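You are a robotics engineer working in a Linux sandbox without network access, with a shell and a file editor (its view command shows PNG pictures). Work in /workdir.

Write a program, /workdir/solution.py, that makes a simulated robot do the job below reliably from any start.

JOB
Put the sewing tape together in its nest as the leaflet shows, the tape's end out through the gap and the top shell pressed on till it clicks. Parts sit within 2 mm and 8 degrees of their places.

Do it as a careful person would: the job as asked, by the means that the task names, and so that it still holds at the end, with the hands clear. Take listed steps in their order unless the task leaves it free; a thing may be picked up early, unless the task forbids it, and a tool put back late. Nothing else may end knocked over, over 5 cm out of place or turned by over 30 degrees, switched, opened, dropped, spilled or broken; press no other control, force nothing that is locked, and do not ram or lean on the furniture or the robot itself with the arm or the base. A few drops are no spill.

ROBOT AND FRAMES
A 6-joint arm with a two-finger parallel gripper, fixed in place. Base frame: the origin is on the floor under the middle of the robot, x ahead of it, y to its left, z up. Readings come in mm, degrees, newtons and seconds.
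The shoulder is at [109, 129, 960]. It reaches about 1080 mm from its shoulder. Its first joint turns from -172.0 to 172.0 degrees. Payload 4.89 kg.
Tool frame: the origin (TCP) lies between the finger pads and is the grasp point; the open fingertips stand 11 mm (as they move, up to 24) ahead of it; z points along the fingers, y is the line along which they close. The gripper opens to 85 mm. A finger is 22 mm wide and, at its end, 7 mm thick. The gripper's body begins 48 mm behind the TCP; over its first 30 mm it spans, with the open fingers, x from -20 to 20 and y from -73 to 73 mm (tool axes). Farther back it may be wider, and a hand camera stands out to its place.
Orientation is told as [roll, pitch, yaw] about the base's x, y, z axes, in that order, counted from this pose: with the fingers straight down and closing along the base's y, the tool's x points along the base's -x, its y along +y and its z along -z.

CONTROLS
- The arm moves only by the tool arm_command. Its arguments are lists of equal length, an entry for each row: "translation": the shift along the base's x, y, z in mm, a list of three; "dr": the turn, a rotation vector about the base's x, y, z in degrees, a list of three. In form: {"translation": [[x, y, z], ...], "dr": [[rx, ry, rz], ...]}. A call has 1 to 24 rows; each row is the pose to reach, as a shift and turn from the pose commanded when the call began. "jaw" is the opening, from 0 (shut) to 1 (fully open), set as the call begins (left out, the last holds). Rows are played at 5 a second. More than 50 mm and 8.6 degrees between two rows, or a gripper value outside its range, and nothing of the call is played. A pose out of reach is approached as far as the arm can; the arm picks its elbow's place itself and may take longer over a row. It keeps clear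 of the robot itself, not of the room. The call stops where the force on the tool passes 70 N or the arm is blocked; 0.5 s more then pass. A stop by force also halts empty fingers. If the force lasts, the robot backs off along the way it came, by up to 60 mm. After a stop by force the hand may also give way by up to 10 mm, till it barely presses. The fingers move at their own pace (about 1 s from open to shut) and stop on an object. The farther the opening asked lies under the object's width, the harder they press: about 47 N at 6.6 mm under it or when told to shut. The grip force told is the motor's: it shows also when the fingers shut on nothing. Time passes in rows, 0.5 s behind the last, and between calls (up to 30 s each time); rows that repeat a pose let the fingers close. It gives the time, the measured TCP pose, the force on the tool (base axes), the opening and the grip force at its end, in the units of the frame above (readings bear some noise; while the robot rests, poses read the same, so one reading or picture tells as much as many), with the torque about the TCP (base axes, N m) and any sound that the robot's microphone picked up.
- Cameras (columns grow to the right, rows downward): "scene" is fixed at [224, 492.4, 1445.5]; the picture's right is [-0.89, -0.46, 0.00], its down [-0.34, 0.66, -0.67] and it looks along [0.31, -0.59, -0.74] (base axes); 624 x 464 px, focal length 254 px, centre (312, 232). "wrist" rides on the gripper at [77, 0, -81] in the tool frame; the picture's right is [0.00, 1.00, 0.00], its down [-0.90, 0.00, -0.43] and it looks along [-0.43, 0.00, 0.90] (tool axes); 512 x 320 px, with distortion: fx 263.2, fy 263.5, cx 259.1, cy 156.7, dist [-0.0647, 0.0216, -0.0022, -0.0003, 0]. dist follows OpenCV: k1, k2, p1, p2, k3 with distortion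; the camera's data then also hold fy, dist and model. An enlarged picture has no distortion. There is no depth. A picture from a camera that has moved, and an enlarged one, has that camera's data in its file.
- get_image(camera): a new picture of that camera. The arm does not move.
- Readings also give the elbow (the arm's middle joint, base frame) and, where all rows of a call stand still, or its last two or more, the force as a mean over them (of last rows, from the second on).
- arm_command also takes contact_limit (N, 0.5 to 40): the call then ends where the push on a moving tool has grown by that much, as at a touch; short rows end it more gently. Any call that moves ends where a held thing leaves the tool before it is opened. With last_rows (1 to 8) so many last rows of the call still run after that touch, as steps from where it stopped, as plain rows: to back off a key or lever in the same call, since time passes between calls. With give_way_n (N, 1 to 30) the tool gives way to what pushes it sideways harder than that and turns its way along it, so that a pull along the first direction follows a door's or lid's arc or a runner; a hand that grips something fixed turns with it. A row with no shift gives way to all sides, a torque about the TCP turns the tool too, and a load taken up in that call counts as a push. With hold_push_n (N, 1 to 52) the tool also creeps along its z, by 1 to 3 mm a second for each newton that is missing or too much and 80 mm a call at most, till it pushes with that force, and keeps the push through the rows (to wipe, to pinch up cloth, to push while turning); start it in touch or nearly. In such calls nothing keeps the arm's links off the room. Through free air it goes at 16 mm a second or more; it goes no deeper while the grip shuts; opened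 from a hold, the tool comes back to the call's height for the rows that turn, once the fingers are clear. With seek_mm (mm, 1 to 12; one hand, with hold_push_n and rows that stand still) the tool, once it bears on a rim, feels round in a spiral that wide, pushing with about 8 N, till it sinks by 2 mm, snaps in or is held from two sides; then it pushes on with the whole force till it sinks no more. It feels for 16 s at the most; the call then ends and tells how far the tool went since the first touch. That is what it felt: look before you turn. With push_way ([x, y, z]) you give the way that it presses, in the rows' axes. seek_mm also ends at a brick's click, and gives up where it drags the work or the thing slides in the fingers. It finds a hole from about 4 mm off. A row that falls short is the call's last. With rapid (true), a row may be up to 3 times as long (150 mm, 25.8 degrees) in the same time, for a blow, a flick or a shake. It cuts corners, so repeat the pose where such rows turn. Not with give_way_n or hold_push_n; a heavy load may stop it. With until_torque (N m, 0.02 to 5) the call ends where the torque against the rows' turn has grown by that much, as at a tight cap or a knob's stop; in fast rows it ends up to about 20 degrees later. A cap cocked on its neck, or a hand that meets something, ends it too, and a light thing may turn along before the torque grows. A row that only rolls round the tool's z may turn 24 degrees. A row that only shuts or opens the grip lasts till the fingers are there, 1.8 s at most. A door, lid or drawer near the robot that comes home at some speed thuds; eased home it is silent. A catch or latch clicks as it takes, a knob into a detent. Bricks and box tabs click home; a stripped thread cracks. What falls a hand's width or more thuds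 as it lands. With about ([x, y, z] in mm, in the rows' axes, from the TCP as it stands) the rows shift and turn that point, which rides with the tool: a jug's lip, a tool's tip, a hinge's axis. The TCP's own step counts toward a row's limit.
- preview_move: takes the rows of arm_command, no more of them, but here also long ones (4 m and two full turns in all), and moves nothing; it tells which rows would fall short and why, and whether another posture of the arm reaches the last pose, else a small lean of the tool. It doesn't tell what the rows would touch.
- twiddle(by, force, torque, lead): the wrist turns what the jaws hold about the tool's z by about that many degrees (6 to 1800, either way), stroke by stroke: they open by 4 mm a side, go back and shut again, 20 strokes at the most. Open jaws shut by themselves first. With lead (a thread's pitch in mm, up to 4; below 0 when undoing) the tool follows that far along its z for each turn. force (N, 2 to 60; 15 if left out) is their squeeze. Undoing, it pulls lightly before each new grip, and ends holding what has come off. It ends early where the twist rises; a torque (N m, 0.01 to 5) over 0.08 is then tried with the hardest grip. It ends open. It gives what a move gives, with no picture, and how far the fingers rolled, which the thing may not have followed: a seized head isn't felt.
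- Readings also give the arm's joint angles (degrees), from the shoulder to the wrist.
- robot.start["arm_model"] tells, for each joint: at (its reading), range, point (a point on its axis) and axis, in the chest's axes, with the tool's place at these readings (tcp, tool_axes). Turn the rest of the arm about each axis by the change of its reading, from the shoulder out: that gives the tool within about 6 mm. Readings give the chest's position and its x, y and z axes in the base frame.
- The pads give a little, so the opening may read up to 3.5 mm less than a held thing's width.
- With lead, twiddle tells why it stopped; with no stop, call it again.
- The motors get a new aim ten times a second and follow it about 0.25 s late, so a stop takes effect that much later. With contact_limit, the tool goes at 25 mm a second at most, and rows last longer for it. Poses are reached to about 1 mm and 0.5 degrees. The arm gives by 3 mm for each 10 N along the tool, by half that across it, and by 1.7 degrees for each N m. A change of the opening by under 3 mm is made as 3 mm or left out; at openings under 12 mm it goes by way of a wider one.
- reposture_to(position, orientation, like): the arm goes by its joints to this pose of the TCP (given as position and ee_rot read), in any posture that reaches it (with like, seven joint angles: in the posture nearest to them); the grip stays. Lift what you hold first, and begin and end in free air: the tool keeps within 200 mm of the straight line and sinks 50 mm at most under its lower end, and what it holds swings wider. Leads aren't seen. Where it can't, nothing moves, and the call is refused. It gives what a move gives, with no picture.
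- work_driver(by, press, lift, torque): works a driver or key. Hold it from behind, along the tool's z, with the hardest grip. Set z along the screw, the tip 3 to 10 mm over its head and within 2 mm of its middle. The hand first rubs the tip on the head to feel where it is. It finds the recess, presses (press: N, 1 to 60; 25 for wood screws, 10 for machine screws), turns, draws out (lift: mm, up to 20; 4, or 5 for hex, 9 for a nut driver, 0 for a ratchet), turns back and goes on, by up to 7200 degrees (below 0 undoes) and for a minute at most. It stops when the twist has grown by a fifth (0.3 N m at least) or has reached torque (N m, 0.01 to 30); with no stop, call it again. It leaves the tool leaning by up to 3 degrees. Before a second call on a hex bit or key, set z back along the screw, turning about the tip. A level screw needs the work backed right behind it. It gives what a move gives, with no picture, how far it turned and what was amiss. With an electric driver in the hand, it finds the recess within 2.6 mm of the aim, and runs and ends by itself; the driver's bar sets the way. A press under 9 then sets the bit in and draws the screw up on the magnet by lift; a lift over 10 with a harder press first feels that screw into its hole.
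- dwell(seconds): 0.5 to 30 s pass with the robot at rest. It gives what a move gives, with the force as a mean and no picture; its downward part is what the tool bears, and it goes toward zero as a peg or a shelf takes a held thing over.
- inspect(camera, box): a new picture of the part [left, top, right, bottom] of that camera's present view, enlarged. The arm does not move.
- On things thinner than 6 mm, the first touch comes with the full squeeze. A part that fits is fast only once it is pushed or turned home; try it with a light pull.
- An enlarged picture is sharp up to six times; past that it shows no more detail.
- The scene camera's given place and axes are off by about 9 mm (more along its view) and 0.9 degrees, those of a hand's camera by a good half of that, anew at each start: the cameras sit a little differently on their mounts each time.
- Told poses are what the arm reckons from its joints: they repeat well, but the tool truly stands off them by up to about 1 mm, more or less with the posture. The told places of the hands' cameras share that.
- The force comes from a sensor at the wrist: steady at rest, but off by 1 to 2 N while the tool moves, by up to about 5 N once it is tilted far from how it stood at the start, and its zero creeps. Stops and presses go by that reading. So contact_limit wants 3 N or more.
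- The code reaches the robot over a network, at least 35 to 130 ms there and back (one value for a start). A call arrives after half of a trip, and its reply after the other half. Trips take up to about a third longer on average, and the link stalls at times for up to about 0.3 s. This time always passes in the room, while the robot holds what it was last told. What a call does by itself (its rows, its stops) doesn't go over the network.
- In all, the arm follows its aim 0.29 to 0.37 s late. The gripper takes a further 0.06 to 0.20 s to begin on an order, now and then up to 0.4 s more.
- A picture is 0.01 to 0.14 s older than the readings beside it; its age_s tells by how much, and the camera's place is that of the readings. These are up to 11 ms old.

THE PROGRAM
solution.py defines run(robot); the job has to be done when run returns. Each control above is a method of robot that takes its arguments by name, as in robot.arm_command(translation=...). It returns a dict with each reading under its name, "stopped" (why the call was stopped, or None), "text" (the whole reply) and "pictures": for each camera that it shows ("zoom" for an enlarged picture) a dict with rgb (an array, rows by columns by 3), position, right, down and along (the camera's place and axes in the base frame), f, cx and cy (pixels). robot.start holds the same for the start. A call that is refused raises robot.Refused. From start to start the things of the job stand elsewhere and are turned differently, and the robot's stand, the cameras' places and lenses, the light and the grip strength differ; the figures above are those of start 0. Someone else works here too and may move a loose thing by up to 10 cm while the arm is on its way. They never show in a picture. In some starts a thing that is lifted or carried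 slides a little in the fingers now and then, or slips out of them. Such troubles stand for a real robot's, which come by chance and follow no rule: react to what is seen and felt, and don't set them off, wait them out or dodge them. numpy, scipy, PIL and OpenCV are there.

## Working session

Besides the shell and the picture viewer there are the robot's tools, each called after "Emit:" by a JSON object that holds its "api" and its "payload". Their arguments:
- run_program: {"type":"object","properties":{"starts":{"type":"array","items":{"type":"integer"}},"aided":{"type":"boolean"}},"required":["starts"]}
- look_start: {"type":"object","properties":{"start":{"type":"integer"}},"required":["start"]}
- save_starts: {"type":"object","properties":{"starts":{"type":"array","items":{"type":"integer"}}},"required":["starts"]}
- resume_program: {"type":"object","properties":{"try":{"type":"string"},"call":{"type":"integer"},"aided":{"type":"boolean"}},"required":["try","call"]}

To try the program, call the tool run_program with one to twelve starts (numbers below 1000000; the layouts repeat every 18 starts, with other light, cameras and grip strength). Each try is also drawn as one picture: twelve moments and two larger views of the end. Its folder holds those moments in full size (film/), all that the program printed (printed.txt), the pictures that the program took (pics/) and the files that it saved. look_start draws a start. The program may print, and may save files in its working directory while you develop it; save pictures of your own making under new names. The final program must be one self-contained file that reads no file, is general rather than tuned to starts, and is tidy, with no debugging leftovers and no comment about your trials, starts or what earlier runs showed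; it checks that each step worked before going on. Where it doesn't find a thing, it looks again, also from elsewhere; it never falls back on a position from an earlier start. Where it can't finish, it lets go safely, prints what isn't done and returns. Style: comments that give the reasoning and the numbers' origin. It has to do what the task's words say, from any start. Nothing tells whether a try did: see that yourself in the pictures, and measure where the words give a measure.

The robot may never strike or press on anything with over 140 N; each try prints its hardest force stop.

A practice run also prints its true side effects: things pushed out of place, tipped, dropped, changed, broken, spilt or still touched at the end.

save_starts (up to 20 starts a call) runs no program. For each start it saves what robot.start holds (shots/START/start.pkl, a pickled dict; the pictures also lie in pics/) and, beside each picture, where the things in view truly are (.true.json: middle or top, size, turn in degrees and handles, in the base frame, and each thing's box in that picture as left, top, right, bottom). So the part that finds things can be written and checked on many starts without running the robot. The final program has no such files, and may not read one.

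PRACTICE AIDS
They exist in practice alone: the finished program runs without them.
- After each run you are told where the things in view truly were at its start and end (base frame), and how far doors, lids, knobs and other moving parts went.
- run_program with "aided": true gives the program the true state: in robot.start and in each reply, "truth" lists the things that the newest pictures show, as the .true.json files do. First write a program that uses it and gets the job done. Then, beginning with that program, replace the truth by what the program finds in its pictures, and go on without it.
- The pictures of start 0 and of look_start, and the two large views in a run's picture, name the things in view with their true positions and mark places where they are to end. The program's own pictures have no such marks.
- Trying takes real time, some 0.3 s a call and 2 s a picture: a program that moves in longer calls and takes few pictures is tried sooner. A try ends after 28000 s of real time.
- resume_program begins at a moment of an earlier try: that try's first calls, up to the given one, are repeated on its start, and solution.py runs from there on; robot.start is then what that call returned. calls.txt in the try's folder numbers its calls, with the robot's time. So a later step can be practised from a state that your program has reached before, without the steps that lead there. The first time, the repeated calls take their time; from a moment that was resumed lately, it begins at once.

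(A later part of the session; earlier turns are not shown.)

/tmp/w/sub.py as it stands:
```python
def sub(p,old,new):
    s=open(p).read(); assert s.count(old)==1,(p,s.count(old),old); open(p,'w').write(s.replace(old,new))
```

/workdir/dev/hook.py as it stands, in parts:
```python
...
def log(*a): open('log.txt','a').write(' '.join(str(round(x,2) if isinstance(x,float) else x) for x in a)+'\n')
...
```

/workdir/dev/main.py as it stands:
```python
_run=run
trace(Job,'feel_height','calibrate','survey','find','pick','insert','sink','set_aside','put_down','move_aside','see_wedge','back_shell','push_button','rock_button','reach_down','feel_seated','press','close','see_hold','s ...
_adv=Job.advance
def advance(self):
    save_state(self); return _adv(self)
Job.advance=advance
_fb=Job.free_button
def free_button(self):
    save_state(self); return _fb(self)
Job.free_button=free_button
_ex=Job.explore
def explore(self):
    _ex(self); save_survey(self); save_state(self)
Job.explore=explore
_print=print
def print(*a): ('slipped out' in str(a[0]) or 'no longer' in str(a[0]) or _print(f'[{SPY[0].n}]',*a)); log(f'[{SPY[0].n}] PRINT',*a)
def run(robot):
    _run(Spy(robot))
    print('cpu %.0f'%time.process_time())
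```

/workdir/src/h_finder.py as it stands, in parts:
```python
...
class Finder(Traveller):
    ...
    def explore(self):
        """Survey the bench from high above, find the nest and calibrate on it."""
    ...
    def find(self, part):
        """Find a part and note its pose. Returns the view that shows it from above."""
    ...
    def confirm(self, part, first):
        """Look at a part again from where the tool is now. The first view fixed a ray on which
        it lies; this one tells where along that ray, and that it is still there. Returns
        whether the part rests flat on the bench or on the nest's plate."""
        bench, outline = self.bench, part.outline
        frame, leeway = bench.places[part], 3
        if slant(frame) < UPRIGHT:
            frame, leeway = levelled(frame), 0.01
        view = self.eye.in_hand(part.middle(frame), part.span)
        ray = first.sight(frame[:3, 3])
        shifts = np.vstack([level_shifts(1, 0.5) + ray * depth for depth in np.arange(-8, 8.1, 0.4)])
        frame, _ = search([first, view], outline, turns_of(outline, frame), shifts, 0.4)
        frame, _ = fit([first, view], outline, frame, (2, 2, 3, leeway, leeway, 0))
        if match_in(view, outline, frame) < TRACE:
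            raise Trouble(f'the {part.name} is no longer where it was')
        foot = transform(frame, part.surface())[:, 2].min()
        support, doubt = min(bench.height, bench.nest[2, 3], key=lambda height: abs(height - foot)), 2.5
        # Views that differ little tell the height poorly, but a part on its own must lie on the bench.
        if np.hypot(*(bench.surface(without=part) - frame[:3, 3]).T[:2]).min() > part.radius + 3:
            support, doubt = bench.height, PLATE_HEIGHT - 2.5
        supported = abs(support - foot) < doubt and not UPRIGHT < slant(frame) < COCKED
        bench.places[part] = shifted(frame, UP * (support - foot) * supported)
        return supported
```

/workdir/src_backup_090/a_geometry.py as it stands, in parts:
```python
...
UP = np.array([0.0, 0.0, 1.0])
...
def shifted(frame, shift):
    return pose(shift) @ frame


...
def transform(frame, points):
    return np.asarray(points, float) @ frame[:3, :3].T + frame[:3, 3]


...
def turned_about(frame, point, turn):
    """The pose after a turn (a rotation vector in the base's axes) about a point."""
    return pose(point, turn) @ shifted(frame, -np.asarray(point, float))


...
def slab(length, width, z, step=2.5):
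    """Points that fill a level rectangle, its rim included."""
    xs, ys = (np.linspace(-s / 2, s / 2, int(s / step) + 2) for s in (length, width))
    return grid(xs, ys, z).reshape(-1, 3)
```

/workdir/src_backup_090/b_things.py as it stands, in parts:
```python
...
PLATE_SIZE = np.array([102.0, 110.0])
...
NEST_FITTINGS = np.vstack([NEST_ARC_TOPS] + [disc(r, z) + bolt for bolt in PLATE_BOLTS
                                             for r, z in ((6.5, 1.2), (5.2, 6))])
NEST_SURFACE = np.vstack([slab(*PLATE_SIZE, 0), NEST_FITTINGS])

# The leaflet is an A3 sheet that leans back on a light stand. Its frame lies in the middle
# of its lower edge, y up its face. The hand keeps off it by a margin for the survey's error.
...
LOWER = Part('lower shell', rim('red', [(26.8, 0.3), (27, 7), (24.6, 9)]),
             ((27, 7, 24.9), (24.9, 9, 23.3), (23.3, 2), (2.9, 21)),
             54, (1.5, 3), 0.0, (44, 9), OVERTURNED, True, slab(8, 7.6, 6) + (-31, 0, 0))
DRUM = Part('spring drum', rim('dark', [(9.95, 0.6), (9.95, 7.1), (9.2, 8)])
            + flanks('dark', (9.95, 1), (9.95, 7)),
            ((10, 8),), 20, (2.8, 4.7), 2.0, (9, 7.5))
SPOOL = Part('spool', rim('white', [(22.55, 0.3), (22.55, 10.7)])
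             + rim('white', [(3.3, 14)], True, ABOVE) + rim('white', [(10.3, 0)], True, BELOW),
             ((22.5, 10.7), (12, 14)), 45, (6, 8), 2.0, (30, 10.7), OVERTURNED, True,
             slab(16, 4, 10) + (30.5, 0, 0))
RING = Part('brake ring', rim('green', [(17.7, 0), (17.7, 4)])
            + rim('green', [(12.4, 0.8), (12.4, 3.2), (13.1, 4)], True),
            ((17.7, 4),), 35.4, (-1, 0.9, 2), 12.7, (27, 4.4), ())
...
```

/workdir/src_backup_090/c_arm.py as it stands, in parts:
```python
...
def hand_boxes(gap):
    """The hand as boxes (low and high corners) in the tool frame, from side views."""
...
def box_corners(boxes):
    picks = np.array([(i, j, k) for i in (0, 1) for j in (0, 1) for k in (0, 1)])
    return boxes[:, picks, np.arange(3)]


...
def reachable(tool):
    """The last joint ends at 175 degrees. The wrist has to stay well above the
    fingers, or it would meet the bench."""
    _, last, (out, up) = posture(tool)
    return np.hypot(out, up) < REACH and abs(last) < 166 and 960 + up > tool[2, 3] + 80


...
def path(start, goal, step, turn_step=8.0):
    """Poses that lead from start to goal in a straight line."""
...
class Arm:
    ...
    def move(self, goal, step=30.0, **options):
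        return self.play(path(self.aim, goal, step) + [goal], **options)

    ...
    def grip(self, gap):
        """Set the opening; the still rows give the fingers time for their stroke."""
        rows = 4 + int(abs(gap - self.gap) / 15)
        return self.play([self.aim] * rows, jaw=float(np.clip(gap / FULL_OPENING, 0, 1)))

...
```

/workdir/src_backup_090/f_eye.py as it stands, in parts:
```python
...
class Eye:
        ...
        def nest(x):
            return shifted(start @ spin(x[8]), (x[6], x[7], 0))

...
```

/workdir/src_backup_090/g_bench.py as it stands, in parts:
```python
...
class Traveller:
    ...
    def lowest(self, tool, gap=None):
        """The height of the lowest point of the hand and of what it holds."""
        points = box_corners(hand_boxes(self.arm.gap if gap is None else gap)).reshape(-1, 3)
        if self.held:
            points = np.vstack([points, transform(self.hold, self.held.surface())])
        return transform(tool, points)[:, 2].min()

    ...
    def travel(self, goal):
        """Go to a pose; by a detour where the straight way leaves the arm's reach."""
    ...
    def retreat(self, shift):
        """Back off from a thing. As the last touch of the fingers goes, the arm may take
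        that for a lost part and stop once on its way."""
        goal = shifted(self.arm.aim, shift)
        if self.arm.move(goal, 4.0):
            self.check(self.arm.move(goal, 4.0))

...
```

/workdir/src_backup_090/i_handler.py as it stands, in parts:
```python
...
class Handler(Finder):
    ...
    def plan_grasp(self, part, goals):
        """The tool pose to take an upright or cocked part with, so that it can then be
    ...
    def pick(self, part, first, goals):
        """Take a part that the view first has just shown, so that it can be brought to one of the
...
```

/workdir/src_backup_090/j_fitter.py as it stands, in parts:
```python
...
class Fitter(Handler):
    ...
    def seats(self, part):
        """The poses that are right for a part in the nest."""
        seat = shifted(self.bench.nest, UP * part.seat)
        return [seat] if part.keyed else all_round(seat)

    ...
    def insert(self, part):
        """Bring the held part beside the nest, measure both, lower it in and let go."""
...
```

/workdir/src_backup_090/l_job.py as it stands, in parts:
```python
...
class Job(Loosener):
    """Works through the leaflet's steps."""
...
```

View /workdir/pics/v1.png

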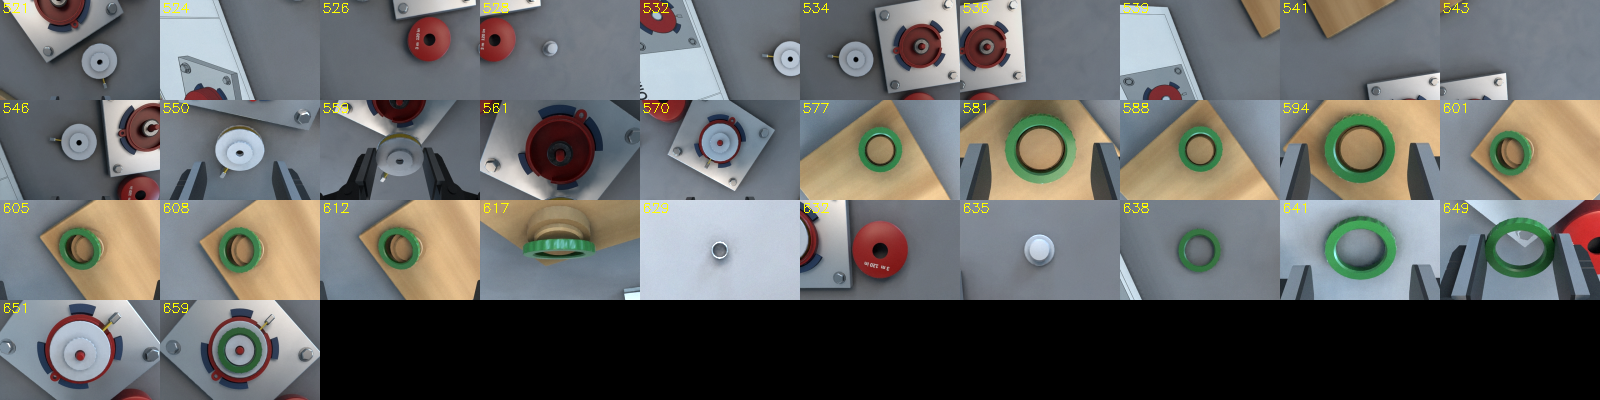

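View /workdir/pics/v2.png

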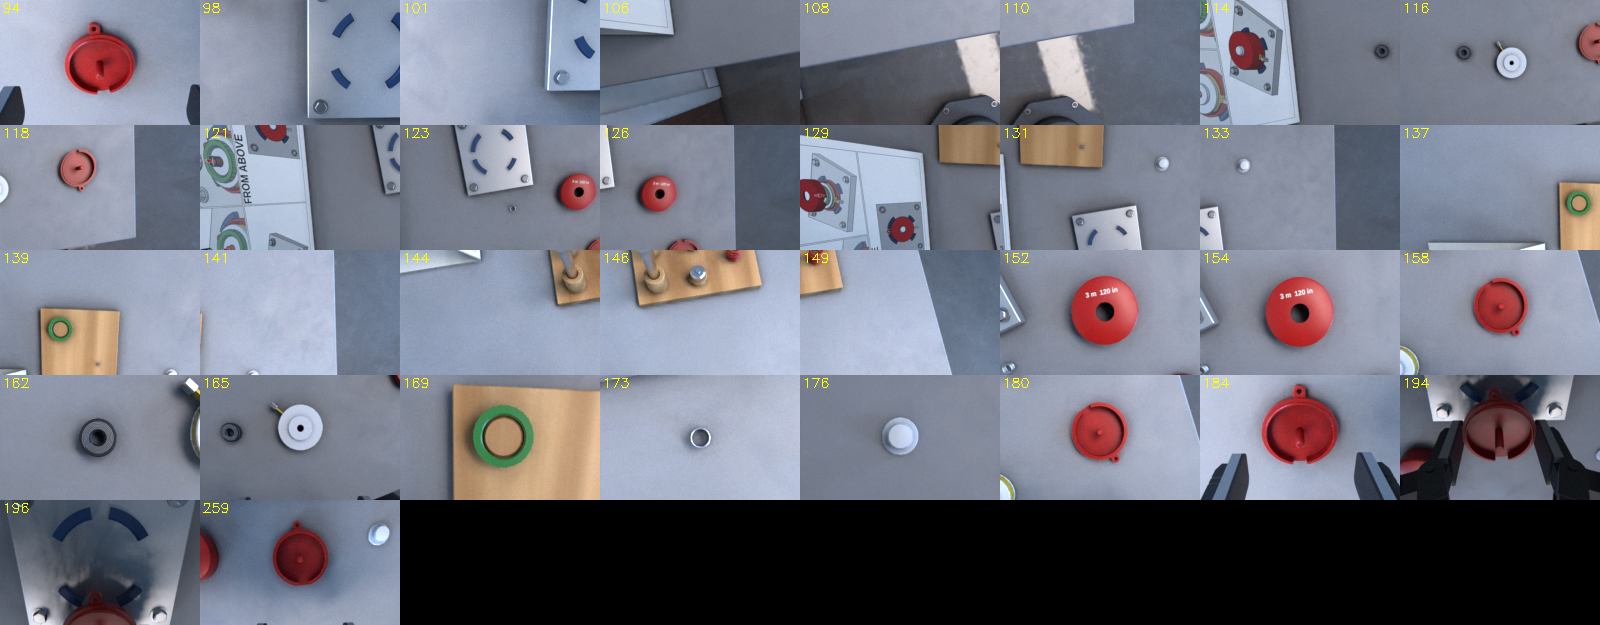

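```bash
cd /workdir && grep -h TRY runs/098_*/log.txt | awk '{b=($4<0.5)?"dz<0.5":(($4<1)?"0.5..1":"dz>=1"); n[b]++; if($0~/left the tool/||$7+0<6)p[b]++} END{for(k in n)print k,n[k],p[k]+0}'; python3 - <<'EOF'
import sys
sys.path.insert(0,'/tmp/w')
from sub import sub
p='src/h_finder.py'
sub(p,'''        whether the part rests flat on the bench or on the nest's plate."""
''','''        whether the part rests flat on the bench, on the nest's plate or on its peg."""
''')
sub(p,'''        support, doubt = min(bench.height, bench.nest[2, 3], key=lambda height: abs(height - foot)), 2.5
''','''        supports = [bench.height, bench.nest[2, 3]] + [bench.height + PEG_HEIGHT] * (part is RING)
        support, doubt = min(supports, key=lambda height: abs(height - foot)), 2.5
''')
sub('src/b_things.py','''NEST_SURFACE = np.vstack([slab(*PLATE_SIZE, 0), NEST_FITTINGS])
''','''NEST_SURFACE = np.vstack([slab(*PLATE_SIZE, 0), NEST_FITTINGS])
PEG_HEIGHT = 19.0   # over the bench, of the shoulder on the parts board that the ring lies on
''')
EOF
cat > dev/t_ring_pop.py <<'EOF'


# ======== development: grip the ring over and over, with errors ========
def assemble(self):
    self.explore()
    arm=self.arm; rng=np.random.default_rng(int(arm.tool[0,3]*1000)%100000)
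    for p in (LOWER,DRUM,SPOOL): self.bench.places[p]=self.seats(p)[0]; self.bench.seated.append(p)
    first=self.find(RING)
    tool=self.plan_grasp(RING,self.seats(RING)); arm.grip(41.4); self.travel(shifted(tool,UP*26)); print('supported',self.confirm(RING,first),self.bench.places[RING][2,3]-self.bench.height)
    tool=self.plan_grasp(RING,self.seats(RING)); self.travel(shifted(tool,UP*10))
    c=self.bench.places[RING][:3,3]
    for i in range(40):
        dy,dz,yaw=rng.uniform(-.7,.7),rng.uniform(0,0.5),rng.uniform(-14,14)
        t=turned_about(shifted(tool,dy*tool[:3,1]+UP*dz),c,UP*yaw)
        if not reachable(t): continue
        arm.move(t); z=arm.tool[2,3]
        st=arm.grip(31.4); g=(arm.gap,arm.squeeze)
        log('TRY',i,dy,dz,yaw,g,'rise',float(arm.tool[2,3]-z),arm.force,st)
        if st or arm.squeeze<6:
            print('POP',i,'dy %.1f dz %.1f yaw %.1f'%(dy,dz,yaw),g); arm.grip(41.4); break
        arm.grip(41.4)
    print('cycles',i,'lean %.0f'%np.degrees(np.arcsin(self.arm.aim[2,0])),'tips %.1f'%(self.lowest(tool,35.4)-c[2]))
    self.retreat(UP*20)
    print('pick',self.pick(RING,self.find(RING),self.seats(RING)),'tips %.1f'%(transform(arm.tool,box_corners(hand_boxes(35.4)))[...,2].min()-(arm.tool@self.hold)[2,3]))
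    self.held=None
Job.assemble=assemble
EOF
./build.sh dev/hook.py dev/t_ring_pop.py dev/main.py
```

```text
dz>=1 15 4
0.5..1 11 0
dz<0.5 24 0
```

Emit:
{"api": "run_program", "payload": {"starts": [186,207,189,117,138,148,184,168], "aided": true}}

```text
start 186: the program ran to its end; ended at 251 s after 152 calls; force stops 0; side effects: tp brake is still touched; picture: runs/099_start186/film.png
truly, at the start (base frame, mm): lower tape shell middle [573.0, 120.0, 740.0], turned 97.0 degrees; spring drum middle [593.0, 321.0, 734.0], turned 99.0 degrees; tape spool middle [574.0, 256.0, 737.0], turned 116.0 degrees; brake ring middle [974.0, 332.0, 751.0], turned -12.0 degrees; rewind button middle [869.0, 171.0, 735.0], turned 26.0 degrees; top tape shell middle [762.0, 182.0, 738.0], turned -102.0 degrees; sewing tape leaflet middle [730.0, 535.0, 863.0], turned -10.0 degrees
truly, at the end (base frame, mm): lower tape shell middle [573.0, 120.0, 740.0], turned 97.0 degrees; tape spool middle [574.0, 256.0, 737.0], turned 116.0 degrees; brake ring middle [974.0, 332.0, 894.0], turned -13.0 degrees; rewind button middle [869.0, 171.0, 735.0], turned 26.0 degrees; top tape shell middle [762.0, 182.0, 738.0], turned -102.0 degrees; small parts board middle [943.0, 309.0, 741.0], turned -12.0 degrees; press ram middle [1177.0, 327.0, 797.0], turned 0.0 degrees; eyelet die middle [1177.0, 265.0, 754.0], turned 0.0 degrees; clamp knob middle [1233.0, 326.0, 763.0], turned 0.0 degrees; tooling rack middle [1205.0, 265.0, 752.0], turned 0.0 degrees; stop screw middle [1233.0, 264.0, 759.0], turned 0.0 degrees; return spring middle [1205.0, 205.0, 755.0], turned 0.0 degrees; sewing tape leaflet middle [730.0, 535.0, 863.0], turned -10.0 degrees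; die shoe middle [1310.0, 176.0, 735.0], turned 0.0 degrees
[69] supported True 19.000029971332765
[139] cycles 39 lean 18 tips -1.2
[151] pick True tips -1.2
[151] The sewing tape is put together and its top shell is pressed home.
[152] cpu 33

start 207: the program ran to its end; ended at 277 s after 174 calls; force stops 0; side effects: tp brake is still touched; picture: runs/099_start207/film.png
truly, at the start (base frame, mm): lower tape shell middle [806.0, 97.0, 740.0], turned -140.0 degrees; spring drum middle [847.0, 173.0, 734.0], turned -158.0 degrees; tape spool middle [759.0, 325.0, 737.0], turned 175.0 degrees; rewind button middle [700.0, 345.0, 748.0], turned 62.0 degrees; top tape shell middle [678.0, 335.0, 738.0], turned 24.0 degrees
truly, at the end (base frame, mm): lower tape shell middle [806.0, 97.0, 740.0], turned -140.0 degrees; tape spool middle [759.0, 325.0, 737.0], turned 175.0 degrees; brake ring middle [966.0, 305.0, 893.0], turned 17.0 degrees; rewind button middle [700.0, 345.0, 748.0], turned 62.0 degrees; top tape shell middle [678.0, 335.0, 738.0], turned 24.0 degrees; small parts board middle [953.0, 272.0, 741.0], turned 18.0 degrees; press ram middle [1177.0, 277.0, 797.0], turned 0.0 degrees; eyelet die middle [1177.0, 215.0, 754.0], turned 0.0 degrees; tooling rack middle [1205.0, 215.0, 752.0], turned 0.0 degrees; return spring middle [1205.0, 155.0, 755.0], turned 0.0 degrees; sewing tape leaflet middle [721.0, 500.0, 863.0], turned 5.0 degrees; die shoe middle [1310.0, 127.0, 735.0], turned 0.0 degrees
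[69] supported True 19.00005490042497
[160] cycles 39 lean 18 tips -1.2
[172] pick True tips -1.7
[172] The sewing tape is put together and its top shell is pressed home.
[174] cpu 35

start 189: the program ran to its end; ended at 171 s after 103 calls; force stops 0; side effects: tp brake is still touched; picture: runs/099_start189/film.png
truly, at the start (base frame, mm): lower tape shell middle [806.0, 97.0, 740.0], turned -140.0 degrees; spring drum middle [847.0, 172.0, 734.0], turned -158.0 degrees; tape spool middle [759.0, 324.0, 737.0], turned 175.0 degrees; brake ring middle [967.0, 306.0, 751.0], turned 18.0 degrees; rewind button middle [700.0, 345.0, 748.0], turned 62.0 degrees; top tape shell middle [678.0, 334.0, 738.0], turned 24.0 degrees; door lever middle [239.0, 722.0, 1021.0], turned to -0.0 degrees (shut 0.0, open 40.0)
truly, at the end (base frame, mm): lower tape shell middle [806.0, 97.0, 740.0], turned -140.0 degrees; spring drum middle [847.0, 172.0, 734.0], turned -158.0 degrees; tape spool middle [845.0, 354.0, 737.0], turned 175.0 degrees; brake ring middle [960.0, 307.0, 897.0], turned 31.0 degrees; top tape shell middle [678.0, 334.0, 738.0], turned 24.0 degrees; small parts board middle [952.0, 271.0, 741.0], turned 19.0 degrees; press ram middle [1177.0, 277.0, 797.0], turned 0.0 degrees; eyelet die middle [1177.0, 215.0, 754.0], turned 0.0 degrees; sewing tape leaflet middle [721.0, 499.0, 863.0], turned 5.0 degrees; clamp knob middle [1233.0, 276.0, 763.0], turned 0.0 degrees; tooling rack middle [1205.0, 215.0, 752.0], turned 0.0 degrees; stop screw middle [1233.0, 214.0, 759.0], turned 0.0 degrees; return spring middle [1205.0, 155.0, 755.0], turned 0.0 degrees; die shoe middle [1310.0, 126.0, 735.0], turned 0.0 degrees
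truly, parts that move: door lever turns from 0 (shut) to 40 (open) degrees: -0 at the start, -0 to -0 on the way, -0 at the end
[69] supported True 19.00000346679883
[84] POP 4 dy -0.1 dz 0.4 yaw 1.7 (31.5, 0.1)
[85] cycles 4 lean 18 tips -1.2
[102] pick True tips -5.5
[102] The sewing tape is put together and its top shell is pressed home.
[103] cpu 34

start 117: the program ran to its end; ended at 265 s after 164 calls; force stops 0; side effects: tp brake is still touched; picture: runs/099_start117/film.png
truly, at the start (base frame, mm): lower tape shell middle [806.0, 97.0, 740.0], turned -140.0 degrees; spring drum middle [847.0, 173.0, 734.0], turned -158.0 degrees; tape spool middle [759.0, 325.0, 737.0], turned 175.0 degrees; brake ring middle [967.0, 306.0, 751.0], turned 18.0 degrees; button spring middle [517.0, 224.0, 733.0], turned -71.0 degrees; rewind button middle [700.0, 345.0, 748.0], turned 62.0 degrees; top tape shell middle [678.0, 335.0, 738.0], turned 24.0 degrees
truly, at the end (base frame, mm): lower tape shell middle [806.0, 97.0, 740.0], turned -140.0 degrees; spring drum middle [847.0, 173.0, 734.0], turned -158.0 degrees; tape spool middle [759.0, 325.0, 737.0], turned 175.0 degrees; brake ring middle [967.0, 305.0, 894.0], turned 12.0 degrees; rewind button middle [700.0, 345.0, 748.0], turned 62.0 degrees; top tape shell middle [678.0, 335.0, 738.0], turned 24.0 degrees; small parts board middle [953.0, 271.0, 741.0], turned 18.0 degrees; press ram middle [1177.0, 277.0, 797.0], turned 0.0 degrees; eyelet die middle [1177.0, 215.0, 754.0], turned 0.0 degrees; clamp knob middle [1233.0, 277.0, 763.0], turned 0.0 degrees; tooling rack middle [1205.0, 215.0, 752.0], turned 0.0 degrees; stop screw middle [1233.0, 215.0, 759.0], turned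 0.0 degrees; return spring middle [1205.0, 155.0, 755.0], turned 0.0 degrees; sewing tape leaflet middle [721.0, 500.0, 863.0], turned 5.0 degrees; die shoe middle [1310.0, 127.0, 735.0], turned 0.0 degrees
[69] supported True 19.000020684337414
[151] cycles 39 lean 18 tips -1.2
[163] pick True tips -1.2
[163] The sewing tape is put together and its top shell is pressed home.
[164] cpu 30

start 138: the program ran to its end; ended at 145 s after 87 calls; force stops 0; side effects: tp brake is still touched; picture: runs/099_start138/film.png
truly, at the start (base frame, mm): lower tape shell middle [940.0, 103.0, 740.0], turned 0.0 degrees; spring drum middle [647.0, 93.0, 734.0], turned 87.0 degrees; tape spool middle [615.0, 230.0, 737.0], turned -90.0 degrees; brake ring middle [1019.0, 249.0, 751.0], turned 8.0 degrees; rewind button middle [1014.0, 108.0, 735.0], turned -88.0 degrees; top tape shell middle [716.0, 76.0, 738.0], turned -159.0 degrees; sewing tape leaflet middle [772.0, 456.0, 863.0], turned 3.0 degrees
truly, at the end (base frame, mm): lower tape shell middle [940.0, 103.0, 740.0], turned 0.0 degrees; spring drum middle [647.0, 93.0, 734.0], turned 87.0 degrees; tape spool middle [615.0, 230.0, 737.0], turned -90.0 degrees; brake ring middle [1020.0, 249.0, 893.0], turned 7.0 degrees; top tape shell middle [716.0, 76.0, 738.0], turned -159.0 degrees; small parts board middle [998.0, 218.0, 741.0], turned 8.0 degrees; press ram middle [1227.0, 227.0, 797.0], turned 0.0 degrees; eyelet die middle [1227.0, 165.0, 754.0], turned 0.0 degrees; clamp knob middle [1283.0, 227.0, 763.0], turned 0.0 degrees; tooling rack middle [1255.0, 165.0, 752.0], turned 0.0 degrees; stop screw middle [1283.0, 165.0, 759.0], turned 0.0 degrees; return spring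 middle [1255.0, 105.0, 755.0], turned 0.0 degrees; sewing tape leaflet middle [772.0, 456.0, 863.0], turned 3.0 degrees; die shoe middle [1360.0, 77.0, 735.0], turned 0.0 degrees
[70] supported True 19.00001720476064
[73] POP 0 dy 0.2 dz 0.5 yaw -11.6 (30.0, 2.7)
[74] cycles 0 lean 26 tips 0.7
[86] pick True tips -1.7
[86] The sewing tape is put together and its top shell is pressed home.
[87] cpu 32

start 148: the program ran to its end; ended at 211 s after 125 calls; force stops 0; side effects: tp brake is still touched; picture: runs/099_start148/film.png
truly, at the start (base frame, mm): lower tape shell middle [862.0, 87.0, 740.0], turned 132.0 degrees; spring drum middle [635.0, 157.0, 734.0], turned 165.0 degrees; tape spool middle [622.0, 270.0, 737.0], turned 116.0 degrees; brake ring middle [1067.0, 232.0, 751.0], turned 21.0 degrees; rewind button middle [735.0, 49.0, 735.0], turned 177.0 degrees; top tape shell middle [726.0, 314.0, 738.0], turned -68.0 degrees
truly, at the end (base frame, mm): lower tape shell middle [862.0, 87.0, 740.0], turned 132.0 degrees; tape spool middle [622.0, 270.0, 737.0], turned 116.0 degrees; brake ring middle [1068.0, 230.0, 894.0], turned 19.0 degrees; top tape shell middle [726.0, 314.0, 738.0], turned -68.0 degrees; small parts board middle [1054.0, 196.0, 741.0], turned 21.0 degrees; press ram middle [1277.0, 276.0, 797.0], turned 0.0 degrees; eyelet die middle [1277.0, 214.0, 754.0], turned 0.0 degrees; return spring middle [1305.0, 154.0, 755.0], turned 0.0 degrees; tooling rack middle [1305.0, 214.0, 752.0], turned 0.0 degrees; stop screw middle [1333.0, 214.0, 759.0], turned 0.0 degrees; clamp knob middle [1333.0, 276.0, 763.0], turned 0.0 degrees; sewing tape leaflet middle [841.0, 501.0, 863.0], turned -10.0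 degrees; die shoe middle [1410.0, 126.0, 735.0], turned 0.0 degrees
[69] supported True 19.00000159348849
[112] cycles 39 lean 38 tips 0.7
[124] pick True tips -2.2
[124] The sewing tape is put together and its top shell is pressed home.
[125] cpu 32

start 184: the program ran to its end; ended at 328 s after 193 calls; force stops 0; side effects: tp brake is still touched; picture: runs/099_start184/film.png
truly, at the start (base frame, mm): lower tape shell middle [862.0, 87.0, 740.0], turned 132.0 degrees; spring drum middle [635.0, 157.0, 734.0], turned 165.0 degrees; tape spool middle [622.0, 271.0, 737.0], turned 116.0 degrees; brake ring middle [1067.0, 232.0, 751.0], turned 21.0 degrees; rewind button middle [735.0, 49.0, 735.0], turned 177.0 degrees; top tape shell middle [726.0, 315.0, 738.0], turned -68.0 degrees
truly, at the end (base frame, mm): lower tape shell middle [862.0, 87.0, 740.0], turned 132.0 degrees; spring drum middle [635.0, 157.0, 734.0], turned 165.0 degrees; tape spool middle [622.0, 271.0, 737.0], turned 116.0 degrees; brake ring middle [1068.0, 232.0, 894.0], turned 18.0 degrees; button spring middle [933.0, 309.0, 733.0], turned -47.0 degrees; top tape shell middle [726.0, 315.0, 738.0], turned -68.0 degrees; small parts board middle [1054.0, 197.0, 741.0], turned 21.0 degrees; press ram middle [1277.0, 277.0, 797.0], turned 0.0 degrees; eyelet die middle [1277.0, 215.0, 754.0], turned 0.0 degrees; return spring middle [1305.0, 155.0, 755.0], turned 0.0 degrees; tooling rack middle [1305.0, 215.0, 752.0], turned 0.0 degrees; stop screw middle [1333.0, 215.0, 759.0], turned 0.0 degrees; clamp knob middle [1333.0, 277.0, 763.0], turned 0.0 degrees; sewing tape leaflet middle [841.0, 502.0, 863.0], turned -10.0 degrees; die shoe middle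 [1410.0, 127.0, 735.0], turned 0.0 degrees
[70] supported True 19.000129913010255
[173] cycles 39 lean 38 tips -1.2
[192] pick True tips -1.2
[192] The sewing tape is put together and its top shell is pressed home.
[193] cpu 33

start 168: the program ran to its end; ended at 311 s after 186 calls; force stops 0; side effects: tp brake is still touched; picture: runs/099_start168/film.png
truly, at the start (base frame, mm): lower tape shell middle [573.0, 120.0, 740.0], turned 97.0 degrees; spring drum middle [593.0, 321.0, 734.0], turned 99.0 degrees; tape spool middle [574.0, 256.0, 737.0], turned 116.0 degrees; brake ring middle [974.0, 332.0, 751.0], turned -12.0 degrees; button spring middle [675.0, 255.0, 733.0], turned 166.0 degrees; rewind button middle [869.0, 171.0, 735.0], turned 26.0 degrees; top tape shell middle [762.0, 182.0, 738.0], turned -102.0 degrees
truly, at the end (base frame, mm): lower tape shell middle [573.0, 120.0, 740.0], turned 97.0 degrees; tape spool middle [574.0, 256.0, 737.0], turned 116.0 degrees; brake ring middle [974.0, 330.0, 893.0], turned -11.0 degrees; rewind button middle [869.0, 171.0, 735.0], turned 26.0 degrees; top tape shell middle [762.0, 182.0, 738.0], turned -102.0 degrees; small parts board middle [944.0, 309.0, 741.0], turned -12.0 degrees; press ram middle [1177.0, 327.0, 797.0], turned 0.0 degrees; eyelet die middle [1177.0, 265.0, 754.0], turned 0.0 degrees; tooling rack middle [1205.0, 265.0, 752.0], turned 0.0 degrees; stop screw middle [1233.0, 264.0, 759.0], turned 0.0 degrees; return spring middle [1205.0, 205.0, 755.0], turned 0.0 degrees; sewing tape leaflet middle [730.0, 535.0, 863.0], turned -10.0 degrees; die shoe middle [1310.0, 176.0, 735.0], turned 0.0 degrees
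[70] supported True 19.000028854318543
[173] cycles 39 lean 18 tips -1.2
[185] pick True tips -1.2
[185] The sewing tape is put together and its top shell is pressed home.
[186] cpu 32
```

```bash
cd /workdir && cat build.sh && ./build.sh && diff solution.py final_v5.py; wc -l solution.py; grep -n -i -E "truth|pickle|open\(|debug|trial" solution.py; awk 'length>110' solution.py
```

```text
#!/bin/bash
# build.sh [dev files...]
cd /workdir; cat src/[a-z]_*.py "$@" > solution.py; python3 -m py_compile solution.py
198d197
< PEG_HEIGHT = 19.0   # over the bench, of the shoulder on the parts board that the ring lies on
1371c1370
<         whether the part rests flat on the bench, on the nest's plate or on its peg."""
---
>         whether the part rests flat on the bench or on the nest's plate."""
1384,1385c1383
<         supports = [bench.height, bench.nest[2, 3]] + [bench.height + PEG_HEIGHT] * (part is RING)
<         support, doubt = min(supports, key=lambda height: abs(height - foot)), 2.5
---
>         support, doubt = min(bench.height, bench.nest[2, 3], key=lambda height: abs(height - foot)), 2.5
2127 solution.py
```

```bash
cd /workdir && cat src/a_*.py src/b_*.py
```

```text
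"""Put the sewing tape together in its nest, in the order of the leaflet.

The hand camera is first calibrated on the nest. Each part is then found in a
survey of the bench, measured from two close views by fitting its outline,
gripped where the fingers have room, measured again in the hand, lowered under
force control and checked in its seat. Units: mm, degrees, newtons.
"""
import copy
from dataclasses import dataclass, field
from functools import partial
from itertools import product
from operator import itemgetter

import cv2
import numpy as np
from scipy.optimize import least_squares
from scipy.spatial.transform import Rotation

UP = np.array([0.0, 0.0, 1.0])
first_item = itemgetter(0)      # options are ranked by the cost that comes first in them


class Trouble(Exception):
    """A step did not work; it may be tried again."""


class GiveUp(Exception):
    """The job cannot be finished."""


# ---------------------------------------------------------------- geometry
# A pose is a 4 x 4 matrix. A part's frame has its origin in the middle of its
# foot, z along its axis and, if it is keyed, x toward the tape's gap.

def pose(position=(0, 0, 0), turn=(0, 0, 0)):
    """The pose with this position and rotation vector."""
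    result = np.eye(4)
    result[:3, :3] = Rotation.from_rotvec(turn, degrees=True).as_matrix()
    result[:3, 3] = position
    return result


def spin(angle):
    return pose(turn=(0, 0, angle))


def pitch(angle):
    return pose(turn=(0, angle, 0))


def shifted(frame, shift):
    return pose(shift) @ frame


def inverse(frame):
    return np.linalg.inv(frame)


def transform(frame, points):
    return np.asarray(points, float) @ frame[:3, :3].T + frame[:3, 3]


def rotation_vector(matrix):
    return Rotation.from_matrix(matrix[:3, :3]).as_rotvec(degrees=True)


def wrap(angle):
    return (angle + 180.0) % 360.0 - 180.0


def heading(vector):
    return np.degrees(np.arctan2(vector[1], vector[0]))


def direction(angle):
    angle = np.radians(angle)
    return np.stack([np.cos(angle), np.sin(angle), np.zeros_like(angle)], -1)


def slant(frame):
    """The angle between a part's axis and the vertical."""
    return float(np.degrees(np.arccos(np.clip(frame[2, 2], -1, 1))))


def levelled(frame):
    return pose(frame[:3, 3]) @ spin(heading(frame[:3, 0]))


def apart(a, b):
    """The level distance between two poses."""
    return float(np.hypot(*(a[:2, 3] - b[:2, 3])))


def turn_between(a, b):
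    """The turn about the vertical that leads from one pose to another."""
    return wrap(heading(b[:3, 0]) - heading(a[:3, 0]))


def turned_about(frame, point, turn):
    """The pose after a turn (a rotation vector in the base's axes) about a point."""
    return pose(point, turn) @ shifted(frame, -np.asarray(point, float))


def grid(xs, ys, z=0.0):
    x, y = np.meshgrid(xs, ys)
    return np.stack([x, y, np.full(x.shape, float(z))], -1)


def level_shifts(reach, step):
    steps = np.arange(-reach, reach + step / 2, step)
    return grid(steps, steps).reshape(-1, 3)


def disc(radius, z, hole=0.0, step=2.0):
    """Points that fill a level disc or ring, its rims included."""
    rings = [direction(np.linspace(0, 360, int(2 * np.pi * r / step) + 1, endpoint=False)) * r
             for r in np.linspace(hole, radius, int((radius - hole) / step) + 2)]
    return np.vstack(rings) + UP * z


def slab(length, width, z, step=2.5):
    """Points that fill a level rectangle, its rim included."""
    xs, ys = (np.linspace(-s / 2, s / 2, int(s / step) + 2) for s in (length, width))
    return grid(xs, ys, z).reshape(-1, 3)


# ---------------------------------------------------------------- the things
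# All sizes were measured in calibrated, enlarged pictures of the things.

ANY, ABOVE, BELOW, BESIDE = range(4)


@dataclass
class Outline:
    """Samples of a thing's edges. Each sample has three candidate points; the one
    that stands out farthest along the sample's normal is the edge in a picture."""
    colour: str             # the picture channel in which the edges show
    points: np.ndarray
    normals: np.ndarray
    sides: np.ndarray       # whence each sample shows: from ANY side, ABOVE, BELOW or BESIDE

    def __add__(self, other):
        return Outline(self.colour, np.vstack([self.points, other.points]),
                       np.vstack([self.normals, other.normals]), np.r_[self.sides, other.sides])

    def thinned(self, stride):
        return Outline(self.colour, self.points[::stride], self.normals[::stride], self.sides[::stride])


def rim(colour, profile, hole=False, side=ANY, angles=range(0, 360, 5)):
    """The outline of a round wall, given as up to three (radius, height) corners."""
    out = direction(np.array(angles, float))
    points = np.stack([out * r + UP * z for r, z in (profile * 3)[:3]], 1)
    return Outline(colour, points, -out if hole else out, np.full(len(out), side))


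def flanks(colour, low, high):
    """The straight lines that bound a round wall, between two (radius, height)
    corners, where the part lies on its side."""
    out = np.repeat(direction(np.arange(0, 360, 5.0)), 22, 0)
    radii, heights = np.tile(np.linspace(low, high, 22), (72, 1)).T[..., None]
    return Outline(colour, np.stack([out * radii + UP * heights] * 3, 1), out, np.full(len(out), BESIDE))


def spring_wire():
    """Five coils of radius 4.09 with a lead of 1.7, closed flat at both ends."""
    angles = np.arange(-900, 900, 12.5)
    outline = rim('wire', [(4.09, 3.4)], angles=angles)
    outline.points += UP * np.clip(1.7 * angles / 360, -3, 3)[:, None, None]
    return outline


def nest_arc(first, last):
    """One of the nest's arcs: radii 27.3 to 34, 3.9 high, chamfered inside."""
    angles = np.arange(first + 4, last - 3.9, 2.0)
    outline = (rim('dark', [(34, 0), (34, 3.9)], angles=angles)
               + rim('dark', [(27.3, 0), (27.3, 2.6), (28.6, 3.9)], hole=True, angles=angles))
    for angle, facing in ((first, first - 90), (last, last + 90)):
        for radius in (30, 31, 32, 33):
            end = rim('dark', [(radius, 0), (radius, 3.9)], angles=[angle])
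            end.normals[:] = direction(facing)
            outline += end
    return outline


# The nest's frame lies on its plate, x toward the wide gap for the tape. The
# eyelet goes into the narrow gap on the other side.
NEST_ARCS = ((30, 58), (-58, -30), (122, 170), (-170, -122))
NEST_OUTLINE = sum((nest_arc(*arc) for arc in NEST_ARCS[1:]), nest_arc(*NEST_ARCS[0]))
NEST_ARC_TOPS = np.vstack([direction(np.arange(a, b + 1, 2.0)) * r + UP * 3.9
                           for a, b in NEST_ARCS for r in (27.5, 29.5, 32, 34)])
PLATE_SIZE = np.array([102.0, 110.0])
PLATE_HEIGHT = 12.0
PLATE_BOLTS = np.array([(x, y, 0.0) for x in (-40, 40) for y in (-44, 44)])
NEST_FITTINGS = np.vstack([NEST_ARC_TOPS] + [disc(r, z) + bolt for bolt in PLATE_BOLTS
                                             for r, z in ((6.5, 1.2), (5.2, 6))])
NEST_SURFACE = np.vstack([slab(*PLATE_SIZE, 0), NEST_FITTINGS])
PEG_HEIGHT = 19.0   # over the bench, of the shoulder on the parts board that the ring lies on

# The leaflet is an A3 sheet that leans back on a light stand. Its frame lies in the middle
# of its lower edge, y up its face. The hand keeps off it by a margin for the survey's error.
LEAFLET_WIDTH, LEAFLET_LENGTH, LEAFLET_SLOPE = 420.0, 297.0, 63.0
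LEAFLET_FACE = slab(LEAFLET_WIDTH + 24, LEAFLET_LENGTH + 16, 6, 10) + (0, LEAFLET_LENGTH / 2 + 4, 0)


@dataclass(eq=False)
class Part:
    name: str
    outline: Outline
    tiers: tuple            # (radius, height, bore) of the tubes that it is made of
    width: float            # across the wall that the fingers take
    tips: tuple             # the fingertips' heights over its foot for a grip, best first
    seat: float             # its foot's height over the nest's plate when it is in place
    probe: tuple            # an opening, and the height over its foot that such fingers touch
    tumbles: tuple = (90,)  # the slants at which it can rest when it has fallen over
    keyed: bool = False     # whether its turn about its axis matters
    extra: np.ndarray = field(default_factory=lambda: np.zeros((0, 3)))     # an eyelet or a tape's end

    @property
    def radius(self):
        return max(tier[0] for tier in self.tiers)

    @property
    def height(self):
        return max(tier[1] for tier in self.tiers)

    @property
    def waist(self):
        """The height of the middle of its widest wall."""
        return self.tiers[0][1] / 2

    @property
    def wide(self):
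        """Whether it is wider than a finger."""
        return self.radius > 11

    @property
    def span(self):
        """The size of a picture that shows it whole."""
        return 2 * np.hypot(*self.surface().T[:2]).max() + 14

    def surface(self):
        """Points on its tops and round its foot."""
        foot = disc(self.radius, 0, self.radius)
        return np.vstack([disc(*tier) for tier in self.tiers] + [foot, self.extra])

    def middle(self, frame):
        return transform(frame, UP * self.height / 2)


OVERTURNED = (152, 166, 180)    # the slants of a wide part that lies upside down, propped up or flat
LOWER = Part('lower shell', rim('red', [(26.8, 0.3), (27, 7), (24.6, 9)]),
             ((27, 7, 24.9), (24.9, 9, 23.3), (23.3, 2), (2.9, 21)),
             54, (1.5, 3), 0.0, (44, 9), OVERTURNED, True, slab(8, 7.6, 6) + (-31, 0, 0))
DRUM = Part('spring drum', rim('dark', [(9.95, 0.6), (9.95, 7.1), (9.2, 8)])
            + flanks('dark', (9.95, 1), (9.95, 7)),
            ((10, 8),), 20, (2.8, 4.7), 2.0, (9, 7.5))
SPOOL = Part('spool', rim('white', [(22.55, 0.3), (22.55, 10.7)])
             + rim('white', [(3.3, 14)], True, ABOVE) + rim('white', [(10.3, 0)], True, BELOW),
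             ((22.5, 10.7), (12, 14)), 45, (6, 8), 2.0, (30, 10.7), OVERTURNED, True,
             slab(16, 4, 10) + (30.5, 0, 0))
RING = Part('brake ring', rim('green', [(17.7, 0), (17.7, 4)])
            + rim('green', [(12.4, 0.8), (12.4, 3.2), (13.1, 4)], True),
            ((17.7, 4),), 35.4, (-1, 0.9, 2), 12.7, (27, 4.4), ())
SPRING = Part('button spring', spring_wire(),
              ((4.3, 6.7),), 8.4, (1.2, 3, 4.7), 16.0, (0, 6.7))
BUTTON = Part('rewind button', rim('white', [(10, 0.2), (10, 1.6), (6.1, 9)])
              + rim('white', [(6.05, 9)], side=ABOVE) + rim('white', [(4.7, 0)], True, BELOW),
              ((10, 1.6), (7, 9)), 14, (2.5, 4.7), 18.0, (0, 9), (114, 180))
TOP_WALL = rim('red', [(27, 0.3), (27, 14.6), (26.3, 15.3)])
TOP_HOLE = rim('red', [(7.35, 16.1)], True)
TOP = Part('top shell', TOP_WALL + TOP_HOLE,
           ((27, 16),), 54, (4, 7), 8.0, (27, 16), OVERTURNED, True)
STEPS = (LOWER, DRUM, SPOOL, RING, SPRING, BUTTON, TOP)

# From afar the spring shows best by the dark inside its coils, and the drum by the
# bright coil on its top. A button that sticks in the top shell shows only its cap.
FAR_MARKS = {SPRING: rim('bright', [(3.75, 0.4), (3.75, 6.4)], True),
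             DRUM: rim('bright', [(8.3, 8)]) + rim('bright', [(4.2, 8)], True)}
BUTTON_CAP = rim('bright', [(6.6, 4.5), (6.05, 9)])

# These parts have much the same outline both ways up, but one face shows a light ring beside a dark one:
# whence it shows, the radii of both rings, and a ratio of brightness midway between the two faces'.
FACES = {LOWER: (ABOVE, (23.5, 26), (20, 23), 1.16),      # its wall, and the shade inside
         DRUM: (ABOVE, (5.2, 7.8), (8.7, 9.3), 1.35),     # its coil, and its rim
         SPOOL: (BELOW, (14, 17), (5, 9.5), 1.7),         # its flange, and the pocket for the drum
         TOP: (BELOW, (25.2, 26), (21, 24.5), 1.5)}       # its wall, and the shade inside
```

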